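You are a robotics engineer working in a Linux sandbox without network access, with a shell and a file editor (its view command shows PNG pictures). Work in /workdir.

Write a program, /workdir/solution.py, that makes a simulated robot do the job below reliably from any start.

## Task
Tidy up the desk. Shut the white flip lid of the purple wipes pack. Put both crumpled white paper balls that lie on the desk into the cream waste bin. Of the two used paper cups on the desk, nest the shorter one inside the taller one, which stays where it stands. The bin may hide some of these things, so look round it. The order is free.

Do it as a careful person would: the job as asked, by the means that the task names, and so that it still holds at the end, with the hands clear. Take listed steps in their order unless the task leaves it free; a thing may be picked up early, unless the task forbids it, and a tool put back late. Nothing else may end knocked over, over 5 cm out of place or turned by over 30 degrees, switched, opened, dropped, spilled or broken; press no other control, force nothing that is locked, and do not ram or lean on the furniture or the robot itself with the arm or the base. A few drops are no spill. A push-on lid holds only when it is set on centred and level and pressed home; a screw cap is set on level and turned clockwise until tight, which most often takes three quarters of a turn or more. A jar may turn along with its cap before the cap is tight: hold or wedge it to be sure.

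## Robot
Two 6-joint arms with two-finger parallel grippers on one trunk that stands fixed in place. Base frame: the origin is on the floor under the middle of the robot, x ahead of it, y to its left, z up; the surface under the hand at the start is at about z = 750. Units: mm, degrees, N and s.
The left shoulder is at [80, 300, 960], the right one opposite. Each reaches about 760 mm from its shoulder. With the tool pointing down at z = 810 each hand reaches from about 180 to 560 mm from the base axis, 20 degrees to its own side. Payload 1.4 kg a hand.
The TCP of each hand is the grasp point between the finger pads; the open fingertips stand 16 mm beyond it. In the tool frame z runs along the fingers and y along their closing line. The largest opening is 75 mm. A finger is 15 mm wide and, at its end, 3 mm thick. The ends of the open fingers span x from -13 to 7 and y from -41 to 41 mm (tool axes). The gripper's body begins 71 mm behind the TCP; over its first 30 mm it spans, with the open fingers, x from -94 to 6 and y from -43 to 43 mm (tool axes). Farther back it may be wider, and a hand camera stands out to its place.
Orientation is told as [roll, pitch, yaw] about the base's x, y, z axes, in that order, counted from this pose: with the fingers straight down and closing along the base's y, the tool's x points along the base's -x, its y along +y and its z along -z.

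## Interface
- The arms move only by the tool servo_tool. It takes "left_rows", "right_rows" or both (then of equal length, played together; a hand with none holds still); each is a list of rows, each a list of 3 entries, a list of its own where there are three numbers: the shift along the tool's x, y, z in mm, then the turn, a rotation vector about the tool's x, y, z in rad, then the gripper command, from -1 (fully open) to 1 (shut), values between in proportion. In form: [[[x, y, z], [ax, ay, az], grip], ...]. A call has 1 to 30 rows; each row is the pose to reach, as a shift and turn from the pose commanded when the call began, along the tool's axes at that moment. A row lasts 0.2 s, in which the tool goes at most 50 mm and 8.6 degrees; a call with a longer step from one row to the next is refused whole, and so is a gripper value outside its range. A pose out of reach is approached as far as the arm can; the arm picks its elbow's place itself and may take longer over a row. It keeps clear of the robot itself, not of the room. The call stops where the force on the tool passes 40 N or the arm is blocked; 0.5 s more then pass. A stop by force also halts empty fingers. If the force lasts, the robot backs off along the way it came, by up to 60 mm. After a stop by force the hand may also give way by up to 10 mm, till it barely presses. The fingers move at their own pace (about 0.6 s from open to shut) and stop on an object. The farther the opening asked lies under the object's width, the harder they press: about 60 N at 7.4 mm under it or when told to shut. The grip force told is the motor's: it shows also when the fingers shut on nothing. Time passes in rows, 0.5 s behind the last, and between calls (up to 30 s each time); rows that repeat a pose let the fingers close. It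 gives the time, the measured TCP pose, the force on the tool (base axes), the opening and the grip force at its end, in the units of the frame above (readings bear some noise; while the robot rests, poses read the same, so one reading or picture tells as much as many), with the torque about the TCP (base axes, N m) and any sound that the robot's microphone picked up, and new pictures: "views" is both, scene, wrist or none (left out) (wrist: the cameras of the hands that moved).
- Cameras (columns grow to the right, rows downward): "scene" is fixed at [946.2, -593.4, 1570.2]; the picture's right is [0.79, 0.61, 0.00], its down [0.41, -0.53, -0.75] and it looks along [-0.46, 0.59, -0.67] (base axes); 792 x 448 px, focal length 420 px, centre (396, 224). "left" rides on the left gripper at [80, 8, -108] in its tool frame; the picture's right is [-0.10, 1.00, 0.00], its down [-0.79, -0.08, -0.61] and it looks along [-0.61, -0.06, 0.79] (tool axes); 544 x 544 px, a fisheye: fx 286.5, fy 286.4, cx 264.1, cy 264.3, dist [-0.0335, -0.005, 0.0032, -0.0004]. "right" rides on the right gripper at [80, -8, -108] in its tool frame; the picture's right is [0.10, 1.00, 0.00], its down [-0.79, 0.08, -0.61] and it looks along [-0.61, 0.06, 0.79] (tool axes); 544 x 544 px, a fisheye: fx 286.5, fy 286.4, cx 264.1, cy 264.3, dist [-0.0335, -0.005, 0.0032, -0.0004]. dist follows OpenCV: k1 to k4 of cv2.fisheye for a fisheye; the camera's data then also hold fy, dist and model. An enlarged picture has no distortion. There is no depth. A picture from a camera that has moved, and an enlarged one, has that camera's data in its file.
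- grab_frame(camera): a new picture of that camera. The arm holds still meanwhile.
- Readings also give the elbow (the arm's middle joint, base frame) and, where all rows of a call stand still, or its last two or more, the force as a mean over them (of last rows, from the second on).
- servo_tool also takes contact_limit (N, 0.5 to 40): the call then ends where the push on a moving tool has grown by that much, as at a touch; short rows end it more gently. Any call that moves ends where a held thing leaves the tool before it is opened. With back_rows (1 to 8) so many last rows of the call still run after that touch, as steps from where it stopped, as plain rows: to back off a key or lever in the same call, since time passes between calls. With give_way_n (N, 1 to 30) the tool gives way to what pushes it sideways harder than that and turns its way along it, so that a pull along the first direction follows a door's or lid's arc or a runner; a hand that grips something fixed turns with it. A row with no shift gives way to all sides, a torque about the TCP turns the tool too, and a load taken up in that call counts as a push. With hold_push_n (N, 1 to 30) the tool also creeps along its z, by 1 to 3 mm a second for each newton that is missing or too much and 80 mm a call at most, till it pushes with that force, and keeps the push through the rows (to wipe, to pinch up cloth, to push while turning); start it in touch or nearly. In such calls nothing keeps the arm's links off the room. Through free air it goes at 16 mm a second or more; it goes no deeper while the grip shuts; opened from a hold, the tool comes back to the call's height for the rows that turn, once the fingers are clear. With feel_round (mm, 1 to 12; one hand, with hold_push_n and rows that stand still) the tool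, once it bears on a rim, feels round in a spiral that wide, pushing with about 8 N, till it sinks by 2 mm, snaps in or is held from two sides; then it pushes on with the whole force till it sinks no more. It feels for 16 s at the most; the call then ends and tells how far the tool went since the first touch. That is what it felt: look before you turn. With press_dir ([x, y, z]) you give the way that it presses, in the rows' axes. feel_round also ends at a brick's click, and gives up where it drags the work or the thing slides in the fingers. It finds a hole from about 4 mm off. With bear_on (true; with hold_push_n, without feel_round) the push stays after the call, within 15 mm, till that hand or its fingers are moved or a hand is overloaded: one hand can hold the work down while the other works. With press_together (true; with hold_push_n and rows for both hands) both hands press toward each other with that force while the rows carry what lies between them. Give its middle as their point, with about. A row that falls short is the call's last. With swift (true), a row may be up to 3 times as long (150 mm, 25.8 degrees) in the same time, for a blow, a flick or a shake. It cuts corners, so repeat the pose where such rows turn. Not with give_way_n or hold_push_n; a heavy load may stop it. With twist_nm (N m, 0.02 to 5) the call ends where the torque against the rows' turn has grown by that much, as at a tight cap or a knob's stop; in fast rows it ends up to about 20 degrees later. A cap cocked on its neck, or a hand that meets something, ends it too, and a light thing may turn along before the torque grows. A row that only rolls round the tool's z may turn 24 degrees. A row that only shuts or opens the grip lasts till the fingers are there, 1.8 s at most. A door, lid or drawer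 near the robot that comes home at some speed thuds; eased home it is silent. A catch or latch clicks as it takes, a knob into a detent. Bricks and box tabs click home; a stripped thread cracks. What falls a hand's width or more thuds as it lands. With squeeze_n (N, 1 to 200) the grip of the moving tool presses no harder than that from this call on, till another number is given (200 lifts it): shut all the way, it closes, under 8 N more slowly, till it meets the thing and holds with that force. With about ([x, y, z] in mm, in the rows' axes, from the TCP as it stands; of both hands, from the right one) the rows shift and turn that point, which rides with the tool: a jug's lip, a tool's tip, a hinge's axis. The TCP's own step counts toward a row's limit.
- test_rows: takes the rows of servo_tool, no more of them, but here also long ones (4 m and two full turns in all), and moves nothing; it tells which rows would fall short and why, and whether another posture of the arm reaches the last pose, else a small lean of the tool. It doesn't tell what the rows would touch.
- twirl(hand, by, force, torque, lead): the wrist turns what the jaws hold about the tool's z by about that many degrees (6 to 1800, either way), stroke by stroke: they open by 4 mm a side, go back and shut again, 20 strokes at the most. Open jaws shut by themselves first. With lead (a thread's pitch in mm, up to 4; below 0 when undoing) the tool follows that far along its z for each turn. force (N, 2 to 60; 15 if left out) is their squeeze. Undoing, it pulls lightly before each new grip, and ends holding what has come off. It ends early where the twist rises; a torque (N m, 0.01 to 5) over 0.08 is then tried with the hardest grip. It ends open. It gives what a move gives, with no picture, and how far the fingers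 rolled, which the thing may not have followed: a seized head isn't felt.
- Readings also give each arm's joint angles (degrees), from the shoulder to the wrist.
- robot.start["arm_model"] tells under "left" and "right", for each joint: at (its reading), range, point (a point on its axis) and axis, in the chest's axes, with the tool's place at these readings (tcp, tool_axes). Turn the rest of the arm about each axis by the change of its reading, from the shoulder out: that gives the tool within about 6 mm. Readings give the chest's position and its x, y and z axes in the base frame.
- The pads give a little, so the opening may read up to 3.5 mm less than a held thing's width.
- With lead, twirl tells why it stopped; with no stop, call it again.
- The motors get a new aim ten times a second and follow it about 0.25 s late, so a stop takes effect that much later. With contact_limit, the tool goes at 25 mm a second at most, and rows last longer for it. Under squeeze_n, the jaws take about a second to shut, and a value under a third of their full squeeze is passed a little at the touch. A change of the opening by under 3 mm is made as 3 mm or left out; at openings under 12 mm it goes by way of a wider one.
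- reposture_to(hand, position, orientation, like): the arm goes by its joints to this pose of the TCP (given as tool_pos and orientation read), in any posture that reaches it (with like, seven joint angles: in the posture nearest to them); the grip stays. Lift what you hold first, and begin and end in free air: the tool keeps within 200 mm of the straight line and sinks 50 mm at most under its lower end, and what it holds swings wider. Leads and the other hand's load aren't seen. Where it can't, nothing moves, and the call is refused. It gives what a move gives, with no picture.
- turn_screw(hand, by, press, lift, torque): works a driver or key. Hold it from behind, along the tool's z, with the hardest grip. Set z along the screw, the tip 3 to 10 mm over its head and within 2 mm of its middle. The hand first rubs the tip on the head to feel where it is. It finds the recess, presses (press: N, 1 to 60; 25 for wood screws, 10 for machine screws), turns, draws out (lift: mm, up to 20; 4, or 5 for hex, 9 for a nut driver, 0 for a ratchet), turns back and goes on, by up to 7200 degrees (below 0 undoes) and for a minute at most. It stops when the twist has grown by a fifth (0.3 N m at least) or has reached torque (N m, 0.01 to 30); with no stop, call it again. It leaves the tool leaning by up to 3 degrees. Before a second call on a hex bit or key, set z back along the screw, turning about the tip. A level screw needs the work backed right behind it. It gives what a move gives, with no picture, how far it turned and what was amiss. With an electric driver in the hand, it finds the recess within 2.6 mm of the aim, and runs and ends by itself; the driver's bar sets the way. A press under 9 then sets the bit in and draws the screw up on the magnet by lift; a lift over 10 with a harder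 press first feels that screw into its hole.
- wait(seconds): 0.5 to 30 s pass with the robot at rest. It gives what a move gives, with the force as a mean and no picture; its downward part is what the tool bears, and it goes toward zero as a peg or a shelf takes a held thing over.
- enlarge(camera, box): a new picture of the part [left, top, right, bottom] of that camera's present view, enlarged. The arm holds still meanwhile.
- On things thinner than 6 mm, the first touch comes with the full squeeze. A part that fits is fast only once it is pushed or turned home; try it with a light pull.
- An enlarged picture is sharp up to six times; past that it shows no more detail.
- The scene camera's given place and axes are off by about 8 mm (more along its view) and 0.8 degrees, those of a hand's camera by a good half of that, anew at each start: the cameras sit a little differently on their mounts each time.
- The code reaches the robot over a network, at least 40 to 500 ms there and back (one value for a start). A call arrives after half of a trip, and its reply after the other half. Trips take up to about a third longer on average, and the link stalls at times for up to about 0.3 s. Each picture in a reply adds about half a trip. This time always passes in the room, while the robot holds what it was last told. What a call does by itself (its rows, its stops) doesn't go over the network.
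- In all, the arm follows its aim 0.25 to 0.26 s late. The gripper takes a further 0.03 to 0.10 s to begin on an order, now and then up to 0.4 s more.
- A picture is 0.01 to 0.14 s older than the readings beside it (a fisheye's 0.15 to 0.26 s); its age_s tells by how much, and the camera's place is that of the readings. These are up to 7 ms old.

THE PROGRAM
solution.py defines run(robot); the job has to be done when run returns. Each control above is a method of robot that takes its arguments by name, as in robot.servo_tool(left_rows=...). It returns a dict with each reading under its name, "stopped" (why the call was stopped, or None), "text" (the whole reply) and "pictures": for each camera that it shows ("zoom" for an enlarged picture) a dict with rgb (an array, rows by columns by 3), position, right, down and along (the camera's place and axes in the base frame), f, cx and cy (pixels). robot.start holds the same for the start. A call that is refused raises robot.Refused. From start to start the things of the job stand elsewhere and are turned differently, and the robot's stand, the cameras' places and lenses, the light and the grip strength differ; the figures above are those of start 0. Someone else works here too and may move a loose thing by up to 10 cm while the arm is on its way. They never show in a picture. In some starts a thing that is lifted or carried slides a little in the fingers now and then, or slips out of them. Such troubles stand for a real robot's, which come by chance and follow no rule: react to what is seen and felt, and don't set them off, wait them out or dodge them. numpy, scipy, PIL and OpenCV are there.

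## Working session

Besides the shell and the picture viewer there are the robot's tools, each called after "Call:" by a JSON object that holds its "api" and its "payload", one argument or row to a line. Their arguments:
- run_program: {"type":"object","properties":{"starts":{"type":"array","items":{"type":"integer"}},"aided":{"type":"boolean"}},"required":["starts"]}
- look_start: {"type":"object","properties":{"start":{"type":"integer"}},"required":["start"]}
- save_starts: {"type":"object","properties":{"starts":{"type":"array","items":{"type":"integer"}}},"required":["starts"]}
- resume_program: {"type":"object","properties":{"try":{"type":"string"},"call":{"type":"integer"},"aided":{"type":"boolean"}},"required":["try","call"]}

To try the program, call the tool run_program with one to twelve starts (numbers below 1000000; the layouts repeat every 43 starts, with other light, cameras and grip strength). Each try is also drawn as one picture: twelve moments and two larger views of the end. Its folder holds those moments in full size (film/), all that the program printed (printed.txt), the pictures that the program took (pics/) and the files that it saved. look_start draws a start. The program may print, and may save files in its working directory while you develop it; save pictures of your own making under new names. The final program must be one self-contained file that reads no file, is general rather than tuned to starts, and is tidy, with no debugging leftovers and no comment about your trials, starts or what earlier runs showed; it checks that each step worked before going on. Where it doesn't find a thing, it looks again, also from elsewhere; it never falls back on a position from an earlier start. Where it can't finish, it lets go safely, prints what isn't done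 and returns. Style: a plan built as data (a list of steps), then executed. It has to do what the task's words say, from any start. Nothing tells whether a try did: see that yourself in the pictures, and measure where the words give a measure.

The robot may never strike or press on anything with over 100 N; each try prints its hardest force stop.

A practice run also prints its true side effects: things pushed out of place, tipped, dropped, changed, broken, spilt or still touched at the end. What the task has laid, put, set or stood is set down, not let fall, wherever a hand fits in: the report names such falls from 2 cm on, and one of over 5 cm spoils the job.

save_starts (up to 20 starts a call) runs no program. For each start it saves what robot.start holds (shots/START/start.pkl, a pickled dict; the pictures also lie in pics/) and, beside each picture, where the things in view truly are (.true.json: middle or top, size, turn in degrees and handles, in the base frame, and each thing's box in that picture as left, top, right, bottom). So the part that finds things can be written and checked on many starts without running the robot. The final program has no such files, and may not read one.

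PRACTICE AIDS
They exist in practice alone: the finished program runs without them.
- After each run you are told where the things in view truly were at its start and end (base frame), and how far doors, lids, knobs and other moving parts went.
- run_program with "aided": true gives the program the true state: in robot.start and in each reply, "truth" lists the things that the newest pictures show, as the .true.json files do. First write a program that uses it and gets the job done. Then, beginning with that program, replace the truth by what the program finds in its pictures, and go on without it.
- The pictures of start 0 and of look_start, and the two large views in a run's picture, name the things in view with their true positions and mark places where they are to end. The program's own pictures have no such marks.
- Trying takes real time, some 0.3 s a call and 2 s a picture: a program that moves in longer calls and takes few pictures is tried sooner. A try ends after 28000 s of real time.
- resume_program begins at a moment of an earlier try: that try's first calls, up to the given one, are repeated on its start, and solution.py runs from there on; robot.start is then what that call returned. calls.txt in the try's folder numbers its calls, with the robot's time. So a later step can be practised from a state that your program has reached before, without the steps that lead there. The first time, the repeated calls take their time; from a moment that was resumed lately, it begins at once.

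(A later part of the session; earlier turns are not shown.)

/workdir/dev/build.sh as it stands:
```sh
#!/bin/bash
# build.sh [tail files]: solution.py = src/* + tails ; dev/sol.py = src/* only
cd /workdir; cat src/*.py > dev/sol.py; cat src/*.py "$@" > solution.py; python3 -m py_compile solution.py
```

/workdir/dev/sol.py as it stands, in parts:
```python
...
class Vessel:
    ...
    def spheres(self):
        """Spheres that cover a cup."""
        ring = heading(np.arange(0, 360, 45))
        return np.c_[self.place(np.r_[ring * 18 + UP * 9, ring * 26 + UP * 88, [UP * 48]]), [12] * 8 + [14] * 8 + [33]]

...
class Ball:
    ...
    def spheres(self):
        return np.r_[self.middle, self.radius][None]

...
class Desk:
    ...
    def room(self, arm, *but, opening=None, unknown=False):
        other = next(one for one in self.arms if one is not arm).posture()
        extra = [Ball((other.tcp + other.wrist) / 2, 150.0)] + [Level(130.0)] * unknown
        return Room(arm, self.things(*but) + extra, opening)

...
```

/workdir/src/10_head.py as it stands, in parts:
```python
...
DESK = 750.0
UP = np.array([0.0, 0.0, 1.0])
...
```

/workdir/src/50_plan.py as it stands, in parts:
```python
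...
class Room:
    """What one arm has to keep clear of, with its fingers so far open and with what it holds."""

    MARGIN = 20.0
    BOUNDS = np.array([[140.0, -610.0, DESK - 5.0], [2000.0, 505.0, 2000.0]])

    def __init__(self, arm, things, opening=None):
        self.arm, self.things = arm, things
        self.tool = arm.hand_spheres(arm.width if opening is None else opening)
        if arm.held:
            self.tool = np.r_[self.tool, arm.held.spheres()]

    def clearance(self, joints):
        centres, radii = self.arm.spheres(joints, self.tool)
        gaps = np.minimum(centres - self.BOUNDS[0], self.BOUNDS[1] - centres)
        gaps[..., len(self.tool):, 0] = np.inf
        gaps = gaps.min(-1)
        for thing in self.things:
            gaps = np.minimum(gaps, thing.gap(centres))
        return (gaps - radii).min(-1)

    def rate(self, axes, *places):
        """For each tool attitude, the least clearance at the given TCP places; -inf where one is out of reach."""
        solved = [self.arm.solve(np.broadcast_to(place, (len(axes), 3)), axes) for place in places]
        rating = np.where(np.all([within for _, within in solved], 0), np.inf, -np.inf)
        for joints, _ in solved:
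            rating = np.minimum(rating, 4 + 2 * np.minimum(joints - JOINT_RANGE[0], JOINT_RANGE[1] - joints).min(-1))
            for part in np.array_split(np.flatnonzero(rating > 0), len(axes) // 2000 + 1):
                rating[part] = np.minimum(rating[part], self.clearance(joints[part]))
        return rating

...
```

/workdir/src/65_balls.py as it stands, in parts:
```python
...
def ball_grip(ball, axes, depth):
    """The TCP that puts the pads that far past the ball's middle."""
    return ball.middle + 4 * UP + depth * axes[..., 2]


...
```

```bash
cd /workdir; python3 - <<'E'
p='src/50_plan.py'; s=open(p).read()
s=s.replace("np.array([[140.0, -610.0, DESK - 5.0], [2000.0, 505.0, 2000.0]])","np.array([[140.0, -610.0], [2000.0, 505.0]])")
s=s.replace('''    def clearance(self, joints):
        centres, radii = self.arm.spheres(joints, self.tool)
        gaps = np.minimum(centres - self.BOUNDS[0], self.BOUNDS[1] - centres)
''','''    def clearance(self, joints, desk_weight=1.0):
        centres, radii = self.arm.spheres(joints, self.tool)
        gaps = np.minimum(centres[..., :2] - self.BOUNDS[0], self.BOUNDS[1] - centres[..., :2])
''')
s=s.replace('''        return (gaps - radii).min(-1)
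''','''        return np.minimum(gaps - radii, desk_weight * (centres[..., 2] - radii - DESK)).min(-1)
''')
s=s.replace('''        """For each tool attitude, the least clearance at the given TCP places; -inf where one is out of reach."""''','''        """For each tool attitude, the least room at the given TCP places; -inf where one is out of reach.

        The desk's height is well known, so room over it counts double.  A joint near its end has little room."""''')
s=s.replace("self.clearance(joints[part]))","self.clearance(joints[part], 2.0))")
open(p,'w').write(s)
p='src/65_balls.py'; s=open(p).read()
s=s.replace("ball.middle + 4 * UP","ball.middle + 5 * UP")
open(p,'w').write(s)
E
bash dev/build.sh
```

```text
(no output)
```

Call:
{"api": "run_program", "payload": {
  "starts": [0,2],
  "aided": true
}}

```text
start 0: the program ran to its end; ended at 1809 s after 860 calls; force stops 0; side effects: none; picture: runs/015_start0/film.png
truly, at the start (base frame, mm): wipes lid middle [660.0, 204.0, 845.0], turned to 100.0 degrees (shut 0.0, open 150.0); paper ball middle [722.0, -298.0, 773.0]; waste bin middle [477.0, -80.0, 878.0], turned 95.0 degrees; paper ball middle [487.0, 205.0, 768.0]; used paper cup middle [481.0, -304.0, 799.0], turned 2.0 degrees; tall used paper cup middle [674.0, -156.0, 808.0], turned 152.0 degrees; wet wipe middle [660.0, 170.0, 799.0], its own corners [[592.0, 132.0, 798.0], [593.0, 203.0, 802.0], [728.0, 203.0, 802.0], [727.0, 132.0, 798.0]], 36% lying open; wet wipes pack middle [660.0, 170.0, 781.0], turned -90.0 degrees
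truly, at the end (base frame, mm): wipes lid middle [668.0, 166.0, 816.0], turned to -0.0 degrees (shut 0.0, open 150.0); paper ball middle [722.0, -298.0, 773.0]; waste bin middle [477.0, -80.0, 878.0], turned 95.0 degrees; paper ball middle [494.0, 190.0, 768.0]; used paper cup middle [672.0, -162.0, 843.0], turned 26.0 degrees; tall used paper cup middle [672.0, -162.0, 808.0], turned 138.0 degrees
truly, parts that move: wipes lid turns from 0 (shut) to 150 (open) degrees: 100 at the start, -0 to 100 on the way, -0 at the end; small notebook cover turns from 0 (shut) to 175 (open) degrees: -0 at the start, -0 to -0 on the way, -0 at the end; earbud case lid turns from 0 (shut) to 105 (open) degrees: -0 at the start, -0 to -0 on the way, -0 at the end; ctrl key slides from 0 (shut) to 1 (open) mm: -0 at the start, -0 to -0 on the way, -0 at the end; forward arrow key slides from 0 (shut) to 1 (open) mm: -0 at the start, -0 to -0 on the way, -0 at the end; down arrow key slides from 0 (shut) to 1 (open) mm: -0 at the start, -0 to -0 on the way, -0 at the end; end key slides from 0 (shut) to 1 (open) mm: -0 at the start, -0 to -0 on the way, -0 at the end; up arrow key slides from 0 (shut) to 1 (open) mm: -0 at the start, -0 to -0 on the way, -0 at the end
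Could not put a paper ball into the bin this time: there is no free way for the left arm.
Could not put the other paper ball into the bin this time: there is no free way for the left arm.
Could not nest the short cup in the tall one this time: the short cup does not sit in the tall one.
Could not put a paper ball into the bin this time: there is no free way for the left arm.
Could not put the other paper ball into the bin this time: there is no free way for the left arm.
Could not nest the short cup in the tall one this time: a cup is not to be found.
Could not put a paper ball into the bin this time: there is no free way for the left arm.
Could not put the other paper ball into the bin this time: there is no free way for the left arm.
Could not nest the short cup in the tall one this time: a cup is not to be found.
Could not put a paper ball into the bin this time: there is no free way for the left arm.
Could not put the other paper ball into the bin this time: there is no free way for the left arm.
Could not nest the short cup in the tall one this time: a cup is not to be found.
Could not put a paper ball into the bin this time: there is no free way for the left arm.
Could not put the other paper ball into the bin this time: there is no free way for the left arm.
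Could not nest the short cup in the tall one this time: a cup is not to be found.
Could not put a paper ball into the bin this time: there is no free way for the left arm.
Could not put the other paper ball into the bin this time: there is no free way for the left arm.
Could not nest the short cup in the tall one this time: a cup is not to be found.
Could not put a paper ball into the bin this time: there is no free way for the left arm.
Could not put the other paper ball into the bin this time: there is no free way for the left arm.
Could not nest the short cup in the tall one this time: a cup is not to be found.
Not done: put a paper ball into the bin; put the other paper ball into the bin; nest the short cup in the tall one.

start 2: the program ran to its end; ended at 1600 s after 853 calls; force stops 0; side effects: none; picture: runs/015_start2/film.png
truly, at the start (base frame, mm): wipes lid middle [660.0, 204.0, 845.0], turned to 100.0 degrees (shut 0.0, open 150.0); paper ball middle [722.0, -298.0, 773.0]; waste bin middle [441.0, -36.0, 878.0], turned -97.0 degrees; paper ball middle [487.0, 205.0, 768.0]; used paper cup middle [460.0, -260.0, 799.0], turned -123.0 degrees; tall used paper cup middle [681.0, -212.0, 808.0], turned -33.0 degrees; wet wipe middle [660.0, 170.0, 799.0], its own corners [[592.0, 132.0, 798.0], [593.0, 203.0, 802.0], [728.0, 203.0, 802.0], [727.0, 132.0, 798.0]], 36% lying open; binned tissue middle [438.0, -20.0, 765.0], its own corners [[401.0, 19.0, 795.0], [353.0, -64.0, 760.0], [478.0, -44.0, 786.0], [511.0, 25.0, 754.0]], 71% lying open; wet wipes pack middle [660.0, 170.0, 781.0], turned -90.0 degrees; charging plug middle [665.0, -469.0, 754.0], turned 90.0 degrees
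truly, at the end (base frame, mm): wipes lid middle [668.0, 167.0, 816.0], turned to -0.0 degrees (shut 0.0, open 150.0); paper ball middle [722.0, -298.0, 773.0]; waste bin middle [441.0, -36.0, 878.0], turned -97.0 degrees; paper ball middle [492.0, 153.0, 768.0]; used paper cup middle [681.0, -212.0, 847.0], turned -156.0 degrees; tall used paper cup middle [681.0, -212.0, 808.0], turned -34.0 degrees
truly, parts that move: wipes lid turns from 0 (shut) to 150 (open) degrees: 100 at the start, -0 to 100 on the way, -0 at the end; small notebook cover turns from 0 (shut) to 175 (open) degrees: -0 at the start, -0 to -0 on the way, -0 at the end; earbud case lid turns from 0 (shut) to 105 (open) degrees: -0 at the start, -0 to -0 on the way, -0 at the end; ctrl key slides from 0 (shut) to 1 (open) mm: -0 at the start, -0 to -0 on the way, -0 at the end; forward arrow key slides from 0 (shut) to 1 (open) mm: -0 at the start, -0 to -0 on the way, -0 at the end; down arrow key slides from 0 (shut) to 1 (open) mm: -0 at the start, -0 to -0 on the way, -0 at the end; up arrow key slides from 0 (shut) to 1 (open) mm: -0 at the start, -0 to -0 on the way, -0 at the end; second shift key slides from 0 (shut) to 1 (open) mm: -0 at the start, -0 to -0 on the way, -0 at the end
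Could not put a paper ball into the bin this time: there is no free way for the left arm.
Could not put the other paper ball into the bin this time: there is no free way for the left arm.
Could not nest the short cup in the tall one this time: the short cup does not sit in the tall one.
Could not put a paper ball into the bin this time: there is no free way for the left arm.
Could not put the other paper ball into the bin this time: there is no free way for the left arm.
Could not nest the short cup in the tall one this time: a cup is not to be found.
Could not put a paper ball into the bin this time: there is no free way for the left arm.
Could not put the other paper ball into the bin this time: there is no free way for the left arm.
Could not nest the short cup in the tall one this time: a cup is not to be found.
Could not put a paper ball into the bin this time: there is no free way for the left arm.
Could not put the other paper ball into the bin this time: there is no free way for the left arm.
Could not nest the short cup in the tall one this time: a cup is not to be found.
Could not put a paper ball into the bin this time: there is no free way for the left arm.
Could not put the other paper ball into the bin this time: there is no free way for the left arm.
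Could not nest the short cup in the tall one this time: a cup is not to be found.
Could not put a paper ball into the bin this time: there is no free way for the left arm.
Could not put the other paper ball into the bin this time: there is no free way for the left arm.
Could not nest the short cup in the tall one this time: a cup is not to be found.
Could not put a paper ball into the bin this time: there is no free way for the left arm.
Could not put the other paper ball into the bin this time: a paper ball is not where it was.
Could not nest the short cup in the tall one this time: a cup is not to be found.
Not done: put a paper ball into the bin; put the other paper ball into the bin; nest the short cup in the tall one.
```

```bash
cd /workdir; grep -v '^\[view' runs/015_start0/out.txt | cut -c1-170
```

```text
== look over the desk
  anchor [0. 0. 0. 0. 0. 0.]
  anchor [0. 0. 0. 0. 0. 0.]
cups (array([ 485.7, -306.2,  750. ]), np.float64(0.99), np.float64(0.77)) (array([ 674.9, -149.6,  750. ]), np.float64(0.77), np.float64(0.99))
pack [670. 168. 750.] -2.0 0.5 [667.5 169.  750. ] 2.0 0.55
survey [] ('Vessel', array([482. , -80.9, 877.5])) ('Vessel', array([ 485.7, -306.2,  799. ])) ('Vessel', array([ 680.2, -158.5,  807.5])) ('Pack', array([667.5, 169. , 7
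== put a paper ball into the bin 12
ball grip left [495.3 205.3 768.5] 0 -9.0 5.0 0.0 16.45
ball grip left [495.3 205.3 768.5] -7 -9.0 5.0 0.0 24.69
ball grip left [495.3 205.3 768.5] -14 -9.0 5.0 0.0 29.22
ball grip right [495.3 205.3 768.5] 0 45.0 45.0 0.0 16.88
ball grip right [495.3 205.3 768.5] -7 45.0 41.0 0.0 18.31
ball grip right [495.3 205.3 768.5] -14 45.0 41.0 0.0 19.84
ball grip right [ 727.  -302.7  771.8] 0 -9.0 41.0 0.0 15.78
ball grip right [ 727.  -302.7  771.8] -7 -18.0 41.0 0.0 21.94
ball grip right [ 727.  -302.7  771.8] -14 -18.0 41.0 0.0 25.72
look left True [-0.3  0.5 -0.3]
paper 31 [-3 -1] 0.99 4.43 0.99 1.51
gripped 26.2
drop -40.0 40.0 50.0 10.0 28.61
trouble there is no free way for the left arm
FAILED put a paper ball into the bin there is no free way for the left arm
== look over the desk
cups (array([ 485.7, -306.1,  750. ]), np.float64(0.99), np.float64(0.78)) (array([ 675. , -149.6,  750. ]), np.float64(0.76), np.float64(0.99))
pack [671. 166. 750.] -3.0 0.49 [667.5 169.  750. ] 2.0 0.55
survey [] ('Vessel', array([482.1, -80.9, 877.5])) ('Vessel', array([ 485.7, -306.1,  799. ])) ('Vessel', array([ 680.2, -158.4,  807.5])) ('Pack', array([667.5, 169. , 7
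== put the other paper ball into the bin 12
ball grip left [498.4 203.3 769.1] 0 -9.0 5.0 0.0 17.77
ball grip left [498.4 203.3 769.1] -7 -9.0 5.0 0.0 22.5
ball grip left [498.4 203.3 769.1] -14 -9.0 5.0 0.0 27.36
ball grip right [498.4 203.3 769.1] 0 36.0 45.0 0.0 19.32
ball grip right [498.4 203.3 769.1] -7 45.0 41.0 0.0 15.66
ball grip right [498.4 203.3 769.1] -14 45.0 41.0 0.0 17.32
ball grip right [ 727.  -302.7  771.8] 0 -9.0 41.0 0.0 15.83
ball grip right [ 727.  -302.7  771.8] -7 -18.0 41.0 0.0 21.94
ball grip right [ 727.  -302.7  771.8] -14 -18.0 41.0 0.0 25.75
look left True [ 0.3 -0.1 -0.1]
paper 31 [-1 -2] 1.0 4.5 0.99 1.51
gripped 29.1
drop -40.0 40.0 50.0 10.0 28.62
trouble there is no free way for the left arm
FAILED put the other paper ball into the bin there is no free way for the left arm
== look over the desk
cups (array([ 675. , -149.6,  750. ]), np.float64(0.78), np.float64(0.99)) (array([ 485.6, -306.1,  750. ]), np.float64(0.98), np.float64(0.78))
pack [670. 168. 750.] -2.0 0.5 [667.5 169.  750. ] 2.0 0.55
survey [] ('Vessel', array([482.2, -81. , 877.5])) ('Vessel', array([ 485.6, -306.1,  799. ])) ('Vessel', array([ 680.2, -158.4,  807.5])) ('Pack', array([667.5, 169. , 7
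== shut the lid of the wipes pack 12
lid left -10.0 37.5 23.38
look left True [ 0.4 -1.1 -0.4]
lid seen [ 2. -3.  0.] -1.0 0.49
press 14 [ 7.  -0.9  6.5] [-1.5, 0.5, 5.3] None False
press 24 [ 8.6 -2.4  0.1] [-2.6, 0.9, 6.9] None True
== look over the desk
cups (array([ 485.7, -306.1,  750. ]), np.float64(0.99), np.float64(0.78)) (array([ 675. , -149.5,  750. ]), np.float64(0.76), np.float64(0.99))
survey [] ('Vessel', array([481.9, -80.9, 877.5])) ('Vessel', array([ 485.7, -306.1,  799. ])) ('Vessel', array([ 680.2, -158.4,  807.5])) ('Pack', array([669.5, 166. , 7
== nest the short cup in the tall one 12
nest plan right 40 35.0 66.0 0 31.55 22.25
nest plan right 34 35.0 66.0 0 36.79 22.25
nest plan right 28 35.0 66.0 0 37.12 22.25
nest plan right 22 30.0 64.0 0 30.07 21.51
look right True [ 1.6  1.6 -0.8]
cup 98.0 [ 483.5 -307.8  750.3] [-2.4 -1.9  0.3] [ 0.2 -0.3  0. ] 0.91
cup 98.0 [ 483.4 -306.   750.3] [ 0.1  1.7 -0. ] [ 0.4 -0.   0. ] 0.98
cup 98.0 [ 483.  -305.7  750.4] [-0.3  0.4  0.1] [0.3 0.1 0. ] 1.0
cup 98.0 [ 483.5 -305.8  750.4] [ 0.1 -0.2  0. ] [ 0.4 -0.3  0. ] 0.98
off [ 0.1 -1.1 -0.5]
held 0.9 [ 1.1 -1.9  0.6] [-0.2 -2.8 -0. ] 1.0 60.8
placing 67.5 -1.0 23.39 58.25
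held 0.87 [-0.3  0.2 -0.5] [-0.2  3.9 -0. ] 0.88 60.8
cup 115.0 [ 680.8 -156.2  755.6] [0.8 1.3 5.6] [0.9 0.2 0. ] 0.93
cup 115.0 [ 681.6 -156.9  755.3] [ 0.7  0.1 -0.4] [0.2 0.2 0. ] 0.89
  over [-2.   0.6 -2.2]
cup 115.0 [ 680.5 -157.6  753.5] [-1.1 -1.2 -1.7] [0.7 0.1 0. ] 0.83
  over [0.7 1.7 1.3]
cup 115.0 [ 680.8 -157.6  753.6] [0.3 0.1 0. ] [0.5 0.1 0. ] 0.84
  over [-1.7  1.3  2.3]
cup 115.0 [ 680.8 -156.2  750.7] [-0.   1.3 -2.9] [0.7 0.1 0. ] 0.87
  over [-2.3  1.9 -3.1]
stack 115.0 [-2.1 -8.8  0.5] 0.79
FAILED nest the short cup in the tall one the short cup does not sit in the tall one
== look over the desk
cups (array([ 662.7, -134.4,  750. ]), np.float64(0.34), np.float64(0.61))
cups
cups
cups
cups
cups
cups
cups
cups
cups
cups
cups
cups
cups
cups
survey ['the short cup'] ('Vessel', array([482. , -80.9, 877.5])) ('Vessel', array([ 669.4, -149.9,  807.5])) ('Pack', array([669.5, 166. , 784. ])) ('Ball', array([497.9
== put a paper ball into the bin 12
ball grip left [497.9 201.7 769.1] 0 -9.0 5.0 0.0 17.82
ball grip left [497.9 201.7 769.1] -7 -9.0 5.0 0.0 24.31
ball grip left [497.9 201.7 769.1] -14 -9.0 5.0 0.0 28.99
ball grip right [497.9 201.7 769.1] 0 36.0 45.0 0.0 19.36
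ball grip right [497.9 201.7 769.1] -7 45.0 41.0 0.0 15.41
ball grip right [497.9 201.7 769.1] -14 45.0 41.0 0.0 17.23
ball grip right [ 727.  -302.7  771.8] 0 0.0 41.0 0.0 23.92
ball grip right [ 727.  -302.7  771.8] -7 0.0 41.0 0.0 34.48
ball grip right [ 727.  -302.7  771.8] -14 0.0 41.0 0.0 45.05
look left True [ 0.3  0.2 -0.1]
paper 31 [-2 -1] 1.0 4.59 0.99 1.51
gripped 27.5
drop -40.0 40.0 50.0 10.0 28.6
trouble there is no free way for the left arm
FAILED put a paper ball into the bin there is no free way for the left arm
== look over the desk
cups (array([ 662.8, -134.2,  750. ]), np.float64(0.33), np.float64(0.61))
cups
cups
cups
cups
cups
cups
cups
cups
cups
cups
cups
cups
cups
cups
survey ['the short cup'] ('Vessel', array([481.9, -80.9, 877.5])) ('Vessel', array([ 669.4, -149.9,  807.5])) ('Pack', array([669.5, 166. , 784. ])) ('Ball', array([498.5
== put the other paper ball into the bin 12
ball grip left [498.5 202.6 768.5] 0 -9.0 5.0 0.0 16.52
ball grip left [498.5 202.6 768.5] -7 -9.0 5.0 0.0 23.42
ball grip left [498.5 202.6 768.5] -14 -9.0 5.0 0.0 28.08
ball grip right [498.5 202.6 768.5] 0 36.0 45.0 0.0 17.99
ball grip right [498.5 202.6 768.5] -7 45.0 41.0 0.0 15.21
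ball grip right [498.5 202.6 768.5] -14 45.0 41.0 0.0 16.91
ball grip right [ 727.  -302.7  771.8] 0 0.0 41.0 0.0 23.87
ball grip right [ 727.  -302.7  771.8] -7 0.0 41.0 0.0 34.44
ball grip right [ 727.  -302.7  771.8] -14 0.0 41.0 0.0 45.0
look left True [ 0.3  0.2 -0.1]
paper 31 [-3 -1] 0.99 4.73 0.98 1.51
gripped 29.1
drop -40.0 40.0 50.0 10.0 28.61
trouble there is no free way for the left arm
FAILED put the other paper ball into the bin there is no free way for the left arm
== look over the desk
cups
cups
cups
cups
cups
cups
cups
cups
cups
cups
cups
cups
cups
cups
cups
survey ['the short cup', 'the tall cup'] ('Vessel', array([481.9, -80.8, 877.5])) ('Pack', array([669.5, 166. , 784. ])) ('Ball', array([499.3, 201.3, 768.5])) ('Ball', a
== nest the short cup in the tall one 12
FAILED nest the short cup in the tall one a cup is not to be found
== put a paper ball into the bin 8
ball grip left [499.3 201.3 768.5] 0 -9.0 5.0 0.0 16.52
ball grip left [499.3 201.3 768.5] -7 -9.0 5.0 0.0 22.81
ball grip left [499.3 201.3 768.5] -14 -9.0 5.0 0.0 27.53
ball grip right [499.3 201.3 768.5] 0 36.0 45.0 0.0 17.98
ball grip right [499.3 201.3 768.5] -7 36.0 41.0 0.0 21.21
ball grip right [499.3 201.3 768.5] -14 45.0 41.0 0.0 15.83
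ball grip right [ 727.  -302.7  771.8] 0 0.0 41.0 0.0 23.87
ball grip right [ 727.  -302.7  771.8] -7 0.0 41.0 0.0 34.43
ball grip right [ 727.  -302.7  771.8] -14 0.0 41.0 0.0 45.0
look left True [ 0.2 -0.  -0.1]
paper 31 [-3  0] 0.98 4.55 0.98 1.52
gripped 29.1
drop -40.0 40.0 50.0 10.0 28.6
trouble there is no free way for the left arm
FAILED put a paper ball into the bin there is no free way for the left arm
== look over the desk
cups
cups
cups
cups
cups
cups
cups
cups
cups
cups
cups
cups
cups
cups
cups
survey ['the short cup', 'the tall cup'] ('Vessel', array([482.2, -81. , 877.5])) ('Pack', array([669.5, 166. , 784. ])) ('Ball', array([500.9, 200. , 769.1])) ('Ball', a
== put the other paper ball into the bin 8
ball grip left [500.9 200.  769.1] 0 -9.0 5.0 0.0 17.78
ball grip left [500.9 200.  769.1] -7 -9.0 5.0 0.0 21.87
ball grip left [500.9 200.  769.1] -14 -9.0 5.0 0.0 26.8
ball grip right [500.9 200.  769.1] 0 36.0 45.0 0.0 19.3
ball grip right [500.9 200.  769.1] -7 36.0 41.0 0.0 21.89
ball grip right [500.9 200.  769.1] -14 45.0 41.0 0.0 14.89
ball grip right [ 727.  -302.7  771.8] 0 0.0 41.0 0.0 23.86
ball grip right [ 727.  -302.7  771.8] -7 0.0 41.0 0.0 34.43
ball grip right [ 727.  -302.7  771.8] -14 0.0 41.0 0.0 44.99
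look left True [ 0.3  0.3 -0.2]
paper 31 [-2 -1] 0.99 4.74 0.98 1.52
gripped 27.5
drop -40.0 40.0 50.0 10.0 28.61
trouble there is no free way for the left arm
FAILED put the other paper ball into the bin there is no free way for the left arm
== look over the desk
cups (array([ 662.8, -134.2,  750. ]), np.float64(0.33), np.float64(0.61))
cups
cups
cups
cups
cups
cups
cups
cups
cups
cups
cups
cups
cups
cups
survey ['the short cup'] ('Vessel', array([481.9, -80.9, 877.5])) ('Vessel', array([ 669.4, -149.9,  807.5])) ('Pack', array([669.5, 166. , 784. ])) ('Ball', array([502.1
== nest the short cup in the tall one 8
FAILED nest the short cup in the tall one a cup is not to be found
== put a paper ball into the bin 6
ball grip left [502.1 199.  768.5] 0 -9.0 5.0 0.0 16.46
ball grip left [502.1 199.  768.5] -7 -9.0 5.0 0.0 20.55
ball grip left [502.1 199.  768.5] -14 -9.0 5.0 0.0 25.52
ball grip right [502.1 199.  768.5] 0 36.0 45.0 0.0 17.99
ball grip right [502.1 199.  768.5] -7 36.0 41.0 0.0 21.24
ball grip right [502.1 199.  768.5] -14 36.0 41.0 0.0 23.25
ball grip right [ 727.  -302.7  771.8] 0 0.0 41.0 0.0 23.88
ball grip right [ 727.  -302.7  771.8] -7 0.0 41.0 0.0 34.44
ball grip right [ 727.  -302.7  771.8] -14 0.0 41.0 0.0 45.01
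look left True [ 0.3  0.1 -0. ]
paper 31 [-3  0] 1.0 4.64 0.98 1.52
gripped 27.5
drop -40.0 40.0 50.0 10.0 28.61
trouble there is no free way for the left arm
FAILED put a paper ball into the bin there is no free way for the left arm
== look over the desk
cups (array([ 662.7, -134.2,  750. ]), np.float64(0.33), np.float64(0.61))
cups
cups
cups
cups
cups
cups
cups
cups
cups
cups
cups
cups
cups
cups
survey ['the short cup'] ('Vessel', array([482.3, -81.1, 877.5])) ('Vessel', array([ 669.4, -149.9,  807.5])) ('Pack', array([669.5, 166. , 784. ])) ('Ball', array([500.9
== put the other paper ball into the bin 6
ball grip left [500.9 197.4 768.5] 0 -9.0 5.0 0.0 16.24
ball grip left [500.9 197.4 768.5] -7 -9.0 5.0 0.0 20.14
ball grip left [500.9 197.4 768.5] -14 -9.0 5.0 0.0 24.97
ball grip right [500.9 197.4 768.5] 0 36.0 41.0 0.0 15.97
ball grip right [500.9 197.4 768.5] -7 36.0 41.0 0.0 21.43
ball grip right [500.9 197.4 768.5] -14 36.0 41.0 0.0 23.51
ball grip right [ 727.  -302.7  771.8] 0 0.0 41.0 0.0 23.87
ball grip right [ 727.  -302.7  771.8] -7 0.0 41.0 0.0 34.44
ball grip right [ 727.  -302.7  771.8] -14 0.0 41.0 0.0 45.0
look left True [ 0.1  0.1 -0.2]
paper 31 [-2  1] 1.0 4.42 0.99 1.51
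gripped 29.1
drop -40.0 40.0 50.0 10.0 28.61
trouble there is no free way for the left arm
FAILED put the other paper ball into the bin there is no free way for the left arm
== look over the desk
cups
cups
cups
cups
cups
cups
cups
cups
cups
cups
cups
cups
cups
cups
cups
survey ['the short cup', 'the tall cup'] ('Vessel', array([482.1, -80.9, 877.5])) ('Pack', array([669.5, 166. , 784. ])) ('Ball', array([500.2, 196.8, 768.5])) ('Ball', a
== nest the short cup in the tall one 6
FAILED nest the short cup in the tall one a cup is not to be found
== put a paper ball into the bin 4
ball grip left [500.2 196.8 768.5] 0 -9.0 5.0 0.0 15.96
ball grip left [500.2 196.8 768.5] -7 -9.0 5.0 0.0 19.91
ball grip left [500.2 196.8 768.5] -14 -9.0 5.0 0.0 24.78
ball grip right [500.2 196.8 768.5] 0 36.0 41.0 0.0 17.27
ball grip right [500.2 196.8 768.5] -7 36.0 41.0 0.0 21.29
ball grip right [500.2 196.8 768.5] -14 36.0 41.0 0.0 23.42
ball grip right [ 727.  -302.7  771.8] 0 0.0 41.0 0.0 23.88
ball grip right [ 727.  -302.7  771.8] -7 0.0 41.0 0.0 34.44
ball grip right [ 727.  -302.7  771.8] -14 0.0 41.0 0.0 45.01
look left True [ 0.3  0.2 -0.4]
paper 31 [-3  0] 1.0 4.77 0.99 1.51
gripped 27.5
drop -40.0 40.0 50.0 10.0 28.61
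trouble there is no free way for the left arm
FAILED put a paper ball into the bin there is no free way for the left arm
== look over the desk
cups
cups
cups
cups
cups
cups
cups
cups
cups
cups
cups
cups
cups
cups
cups
survey ['the short cup', 'the tall cup'] ('Vessel', array([482.3, -81.1, 877.5])) ('Pack', array([669.5, 166. , 784. ])) ('Ball', array([500.5, 196.6, 768.5])) ('Ball', a
== put the other paper ball into the bin 4
ball grip left [500.5 196.6 768.5] 0 -9.0 5.0 0.0 15.71
ball grip left [500.5 196.6 768.5] -7 -9.0 5.0 0.0 19.69
ball grip left [500.5 196.6 768.5] -14 -9.0 5.0 0.0 24.58
ball grip right [500.5 196.6 768.5] 0 36.0 41.0 0.0 17.28
ball grip right [500.5 196.6 768.5] -7 36.0 41.0 0.0 21.28
ball grip right [500.5 196.6 768.5] -14 36.0 41.0 0.0 23.41
ball grip right [ 727.  -302.7  771.8] 0 0.0 41.0 0.0 23.89
ball grip right [ 727.  -302.7  771.8] -7 0.0 41.0 0.0 34.45
ball grip right [ 727.  -302.7  771.8] -14 0.0 41.0 0.0 45.02
look left True [ 0.2  0.3 -0.2]
paper 31 [-3  0] 0.99 4.72 0.99 1.52
gripped 26.2
drop -40.0 40.0 50.0 10.0 28.61
trouble there is no free way for the left arm
FAILED put the other paper ball into the bin there is no free way for the left arm
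== look over the desk
cups
cups
cups
cups
cups
cups
cups
cups
cups
cups
cups
cups
cups
cups (array([ 711.6, -134.3,  750. ]), np.float64(0.38), np.float64(0.78))
cups
survey ['the short cup'] ('Vessel', array([482. , -80.9, 877.5])) ('Vessel', array([ 678.9, -162.1,  807.5])) ('Pack', array([669.5, 166. , 784. ])) ('Ball', array([501.3
== nest the short cup in the tall one 4
FAILED nest the short cup in the tall one a cup is not to be found
== put a paper ball into the bin 4
ball grip left [501.3 195.3 768.5] 0 -9.0 9.0 0.0 16.2
ball grip left [501.3 195.3 768.5] -7 -9.0 5.0 0.0 18.5
ball grip left [501.3 195.3 768.5] -14 -9.0 5.0 0.0 23.54
ball grip right [501.3 195.3 768.5] 0 36.0 41.0 0.0 17.28
ball grip right [501.3 195.3 768.5] -7 36.0 41.0 0.0 19.98
ball grip right [501.3 195.3 768.5] -14 36.0 41.0 0.0 22.17
ball grip right [ 727.  -302.7  771.8] 0 0.0 41.0 0.0 23.89
ball grip right [ 727.  -302.7  771.8] -7 0.0 41.0 0.0 34.46
ball grip right [ 727.  -302.7  771.8] -14 0.0 41.0 0.0 40.02
look left True [-0.   0.2 -0.1]
paper 31 [-3  0] 0.99 4.88 0.99 1.51
gripped 27.5
drop -40.0 40.0 50.0 10.0 28.61
trouble there is no free way for the left arm
FAILED put a paper ball into the bin there is no free way for the left arm
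== look over the desk
cups
cups
cups
cups
cups
cups
cups
cups
cups
cups
cups
cups
cups
cups
cups
survey ['the short cup', 'the tall cup'] ('Vessel', array([482.2, -81.1, 877.5])) ('Pack', array([669.5, 166. , 784. ])) ('Ball', array([499.7, 194.1, 768.5])) ('Ball', a
== put the other paper ball into the bin 4
ball grip left [499.7 194.1 768.5] 0 -9.0 9.0 0.0 16.19
ball grip left [499.7 194.1 768.5] -7 -9.0 5.0 0.0 18.31
ball grip left [499.7 194.1 768.5] -14 -18.0 5.0 0.0 17.22
ball grip right [499.7 194.1 768.5] 0 36.0 41.0 0.0 17.28
ball grip right [499.7 194.1 768.5] -7 36.0 41.0 0.0 20.55
ball grip right [499.7 194.1 768.5] -14 36.0 41.0 0.0 22.81
ball grip right [ 727.  -302.7  771.8] 0 0.0 41.0 0.0 23.89
ball grip right [ 727.  -302.7  771.8] -7 0.0 41.0 0.0 34.46
ball grip right [ 727.  -302.7  771.8] -14 0.0 41.0 0.0 45.02
look left True [-0.1  0.5 -0. ]
paper 31 [-3  0] 0.98 5.02 0.96 1.51
gripped 26.2
drop -40.0 40.0 50.0 10.0 28.61
trouble there is no free way for the left arm
FAILED put the other paper ball into the bin there is no free way for the left arm
== look over the desk
cups
cups
cups
cups
cups
cups
cups
cups
cups
cups
cups
cups
cups
cups
cups
survey ['the short cup', 'the tall cup'] ('Vessel', array([482.3, -81.1, 877.5])) ('Pack', array([669.5, 166. , 784. ])) ('Ball', array([500.3, 193. , 768.5])) ('Ball', a
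== nest the short cup in the tall one 4
FAILED nest the short cup in the tall one a cup is not to be found
== put a paper ball into the bin 3
ball grip left [500.3 193.  768.5] 0 -9.0 9.0 0.0 16.19
ball grip left [500.3 193.  768.5] -7 -9.0 5.0 0.0 17.33
ball grip left [500.3 193.  768.5] -14 -18.0 5.0 0.0 16.66
ball grip right [500.3 193.  768.5] 0 36.0 41.0 0.0 17.31
ball grip right [500.3 193.  768.5] -7 36.0 41.0 0.0 19.73
ball grip right [500.3 193.  768.5] -14 36.0 41.0 0.0 22.04
ball grip right [ 727.  -302.7  771.8] 0 0.0 41.0 0.0 23.91
ball grip right [ 727.  -302.7  771.8] -7 0.0 41.0 0.0 34.48
ball grip right [ 727.  -302.7  771.8] -14 0.0 41.0 0.0 45.04
look left True [ 0.1  0.2 -0.1]
paper 31 [-3 -1] 0.99 4.67 1.0 1.52
gripped 29.1
drop -40.0 40.0 50.0 10.0 28.62
trouble there is no free way for the left arm
FAILED put a paper ball into the bin there is no free way for the left arm
== look over the desk
cups
cups
cups
cups
cups
cups
cups
cups
cups
cups
cups
cups
cups
cups
cups
survey ['the short cup', 'the tall cup'] ('Vessel', array([482.2, -81.1, 877.5])) ('Pack', array([669.5, 166. , 784. ])) ('Ball', array([500.8, 191.6, 768.5])) ('Ball', a
== put the other paper ball into the bin 3
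ball grip left [500.8 191.6 768.5] 0 -9.0 9.0 0.0 15.93
ball grip left [500.8 191.6 768.5] -7 -9.0 5.0 0.0 16.25
ball grip left [500.8 191.6 768.5] -14 -18.0 5.0 0.0 15.61
ball grip right [500.8 191.6 768.5] 0 36.0 41.0 0.0 17.01
ball grip right [500.8 191.6 768.5] -7 36.0 41.0 0.0 18.69
ball grip right [500.8 191.6 768.5] -14 36.0 41.0 0.0 21.07
ball grip right [ 727.  -302.7  771.8] 0 0.0 41.0 0.0 23.91
ball grip right [ 727.  -302.7  771.8] -7 0.0 41.0 0.0 34.47
ball grip right [ 727.  -302.7  771.8] -14 0.0 41.0 0.0 45.04
look left True [ 0.1  0.3 -0.1]
paper 31 [-3  0] 0.99 4.7 0.99 1.51
gripped 26.2
drop -40.0 40.0 50.0 10.0 28.62
trouble there is no free way for the left arm
FAILED put the other paper ball into the bin there is no free way for the left arm
== look over the desk
cups (array([ 662.7, -134.2,  750. ]), np.float64(0.34), np.float64(0.61))
cups
cups
cups
cups
cups
cups
cups
cups
cups
cups
cups
cups
cups
cups
survey ['the short cup'] ('Vessel', array([481.8, -80.8, 877.5])) ('Vessel', array([ 669.4, -149.9,  807.5])) ('Pack', array([669.5, 166. , 784. ])) ('Ball', array([501.7
== nest the short cup in the tall one 3
FAILED nest the short cup in the tall one a cup is not to be found
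END ['put a paper ball into the bin', 'put the other paper ball into the bin', 'nest the short cup in the tall one'] 299.03
```

```bash
cd /workdir && wc -l src/*.py && cat dev/build.sh && cat src/10_head.py src/12_debug.py src/15_things.py
```

```text
  103 src/10_head.py
    9 src/12_debug.py
  109 src/15_things.py
  272 src/20_view.py
  238 src/30_find.py
  270 src/40_arm.py
   87 src/50_plan.py
  136 src/60_job.py
  136 src/65_balls.py
  148 src/70_cups.py
   64 src/75_lid.py
   36 src/90_main.py
 1608 total
#!/bin/bash
# build.sh [tail files]: solution.py = src/* + tails ; dev/sol.py = src/* only
cd /workdir; cat src/*.py > dev/sol.py; cat src/*.py "$@" > solution.py; python3 -m py_compile solution.py
"""Tidy the desk: shut the wipes lid, bin both paper balls, nest the paper cups.

All places are kept in the desk frame, which is the base frame as the scene camera sees it.
Each arm learns where its hand truly is in that frame by matching the grain of the desk between
its own camera and the scene camera.  Units: mm, degrees, N.
"""
from collections import namedtuple
from contextlib import contextmanager
from copy import copy
from dataclasses import dataclass, field
from functools import cached_property, partial

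import cv2
import numpy as np
from scipy.ndimage import map_coordinates
from scipy.optimize import least_squares
from scipy.sparse.csgraph import dijkstra
from scipy.spatial.transform import Rotation

DESK = 750.0
UP = np.array([0.0, 0.0, 1.0])
WORK_AREA = np.array([[290.0, -590.0], [910.0, 450.0]])

# Cups and bin are open cones: radii of the foot, of the wall's top and of the rim's crest.
Cone = namedtuple("Cone", "foot wall rim bead height")
SHORT_CUP = Cone(foot=26.5, wall=37.2, rim=37.2, bead=1.6, height=98.0)
TALL_CUP = SHORT_CUP._replace(height=115.0)
BIN = Cone(foot=96.0, wall=124.0, rim=125.5, bead=5.0, height=255.0)
BALL_HEIGHT = 0.66  # of a ball's middle over the desk, in radii


class Failed(Exception):
    """A step did not work out; it may be tried again."""


# ---------------------------------------------------------------- geometry

def rot(axis, angle):
    """Rotation matrices about a coordinate axis (0, 1, 2), for one angle or an array of them."""
    angle = np.radians(np.asarray(angle, float))
    i, j = (axis + 1) % 3, (axis + 2) % 3
    matrix = np.zeros(angle.shape + (3, 3))
    matrix[..., axis, axis] = 1
    matrix[..., i, i] = matrix[..., j, j] = np.cos(angle)
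    matrix[..., j, i] = np.sin(angle)
    matrix[..., i, j] = -np.sin(angle)
    return matrix


def turn(vector):
    return Rotation.from_rotvec(vector, degrees=True).as_matrix()


def turn_of(matrix):
    return Rotation.from_matrix(matrix).as_rotvec(degrees=True)


def attitude(yaw, tilt, roll=0.0):
    """Tool axes for fingers that head along yaw, are tilted up from straight down, and rolled."""
    return rot(2, yaw) @ rot(1, 180.0 - np.asarray(tilt, float)) @ rot(2, roll)


def heading(yaw):
    return rot(2, yaw)[..., 0]


def bearing(vector):
    return np.degrees(np.arctan2(vector[..., 1], vector[..., 0]))


def apply(matrix, vector):
    return (matrix @ np.asarray(vector, float)[..., None])[..., 0]


def norm(vector):
    return np.linalg.norm(vector, axis=-1)


def unit(vector):
    return vector / (norm(vector)[..., None] + 1e-12)


def grid(*axes):
    """All combinations of the given values, one a row."""
    return np.stack(np.meshgrid(*axes, indexing="ij"), -1).reshape(-1, len(axes)).astype(float)


def span(reach, step):
    return np.arange(-(reach // step), reach // step + 1) * step


def at_height(place, height):
    return np.array([place[0], place[1], DESK + height])


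def blur(image, sigma):
    return cv2.GaussianBlur(image, (0, 0), sigma)


def disc(radius):
    size = 2 * max(int(round(radius)), 1) + 1
    return cv2.getStructuringElement(cv2.MORPH_ELLIPSE, (size, size))

import os, pickle, time  #D
np.set_printoptions(precision=1, suppress=True, linewidth=220)  #D
DEBUG = {"out": None, "views": []}  #D
def note(*words):  #D
    if DEBUG["out"]: print(*[round(float(w), 2) if isinstance(w, (float, np.floating)) else w for w in words], file=DEBUG["out"], flush=True)  #D
def keep(tag, v, *things):  #D
    if DEBUG["out"] and v is not None:  #D
        lens = dict(v.lens, rgb=np.clip(v.lens["rgb"], 0, 255).astype(np.uint8)); n = len(DEBUG["views"]); DEBUG["views"].append(tag); note("[view %d %s]" % (n, tag))  #D
        pickle.dump(dict(tag=tag, lens=lens, position=v.position, axes=v.axes, usable=np.packbits(v.usable), wood=v.wood, things=[(type(t).__name__, {k: tuple(x) if k == "cone" else x for k, x in vars(t).items()}) for t in things if t]), open("view%02d.pkl" % n, "wb"))  #D
# ---------------------------------------------------------------- the things on the desk
# Each has a middle, outline points that enclose it, and a gap from any point to its surface.

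@dataclass(eq=False)
class Vessel:
    cone: Cone
    foot: np.ndarray
    lean: np.ndarray = field(default_factory=lambda: np.eye(3))
    oval: tuple = (1.0, 1.0, 1.0)

    def place(self, local):
        return self.foot + np.multiply(local, self.oval) @ self.lean.T

    def local(self, points):
        return (points - self.foot) @ self.lean / self.oval

    @property
    def middle(self):
        return self.place(UP * self.cone.height / 2)

    def outline(self, grow=0.0):
        ring, cone = heading(np.arange(0, 360, 12)), self.cone
        foot, rim = ring * (cone.foot + grow), ring * (cone.rim + cone.bead + grow)
        return self.place(np.r_[foot - UP * grow, rim + UP * (cone.height + grow)])

    def moved(self, shift, axes):
        return Vessel(self.cone, shift + axes @ self.foot, axes @ self.lean, self.oval)

    def spheres(self):
        """Spheres that cover a cup."""
        ring = heading(np.arange(0, 360, 45))
        return np.c_[self.place(np.r_[ring * 18 + UP * 9, ring * 26 + UP * 88, [UP * 48]]), [12] * 8 + [14] * 8 + [33]]

    def gap(self, points):
        local = self.local(points)
        offset = np.stack([norm(local[..., :2]) - self.cone.foot, local[..., 2]], -1)
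        wall = np.array([self.cone.rim - self.cone.foot, self.cone.height])
        return norm(offset - np.clip(offset @ wall / (wall @ wall), 0, 1)[..., None] * wall) - self.cone.bead


@dataclass(eq=False)
class Ball:
    middle: np.ndarray
    radius: float

    def outline(self, grow=0.0):
        return self.middle + (self.radius + grow) * unit(grid(*[[-1, -0.4, 0.4, 1]] * 3))

    def moved(self, shift, axes):
        return Ball(shift + axes @ self.middle, self.radius)

    def spheres(self):
        return np.r_[self.middle, self.radius][None]

    def gap(self, points):
        return norm(points - self.middle) - self.radius


@dataclass(eq=False)
class Pack:
    """The wipes pack.  Its own x runs along it and its y toward the side of the lid's hinge."""
    foot: np.ndarray
    yaw: float
    lid_open: bool = True

    HALF = np.array([100.0, 50.0, 34.0])
    HINGE, LID_HALF, LID_CORNER, LID_SWING = np.array([0.0, 29.0, 65.0]), np.array([39.0, 28.0, 0.0]), 13.0, 100.0

    def place(self, local):
        return self.foot + np.asarray(local, float) @ rot(2, self.yaw).T

    @property
    def middle(self):
        return self.foot + UP * self.HALF[2]

    def skin(self):
        """Points on the rounded body."""
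        ring = heading(np.arange(0, 360, 5.0)) * [1, 1.7, 0]
        ring /= (ring ** 6).sum(1, keepdims=True) ** (1 / 6)
        levels = [(90, 44, 3), (99, 50, 28), (92, 48, 45), (82, 42, 59), (50, 22, 61)]
        return self.place(np.concatenate([ring * [length, width, 0] + UP * height for length, width, height in levels]))

    def lid(self, grow=0.0):
        """Points round the open lid's edge, in order."""
        ring = heading(np.arange(0, 360, 7.5)) * (self.LID_HALF + [4, 4, 0])
        core = ring.clip(*np.outer([-1, 1], self.LID_HALF - [self.LID_CORNER, self.LID_CORNER, 0]))
        edge = core + (self.LID_CORNER + grow) * unit(ring - core) - self.LID_HALF * [0, 1, 0]
        return self.place(self.HINGE + edge @ rot(0, -self.LID_SWING).T)

    def outline(self, grow=0.0):
        points = np.r_[self.skin(), self.lid(7)] if self.lid_open else self.skin()
        return points + grow * unit(points - self.middle)

    def gap(self, points):
        local = (points - self.foot) @ rot(2, self.yaw)
        boxes = [(UP * self.HALF[2], self.HALF), ([0, 35, 96], [42, 10, 34])][:1 + self.lid_open]
        beyond = np.array([np.abs(local - middle) - half for middle, half in boxes])
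        return (norm(np.maximum(beyond, 0)) + np.minimum(beyond.max(-1), 0)).min(0)


@dataclass(eq=False)
class Level:
    """Everything up to a height over the desk: it stands in for the things that are not yet found."""
    height: float

    def gap(self, points):
        return points[..., 2] - DESK - self.height
```

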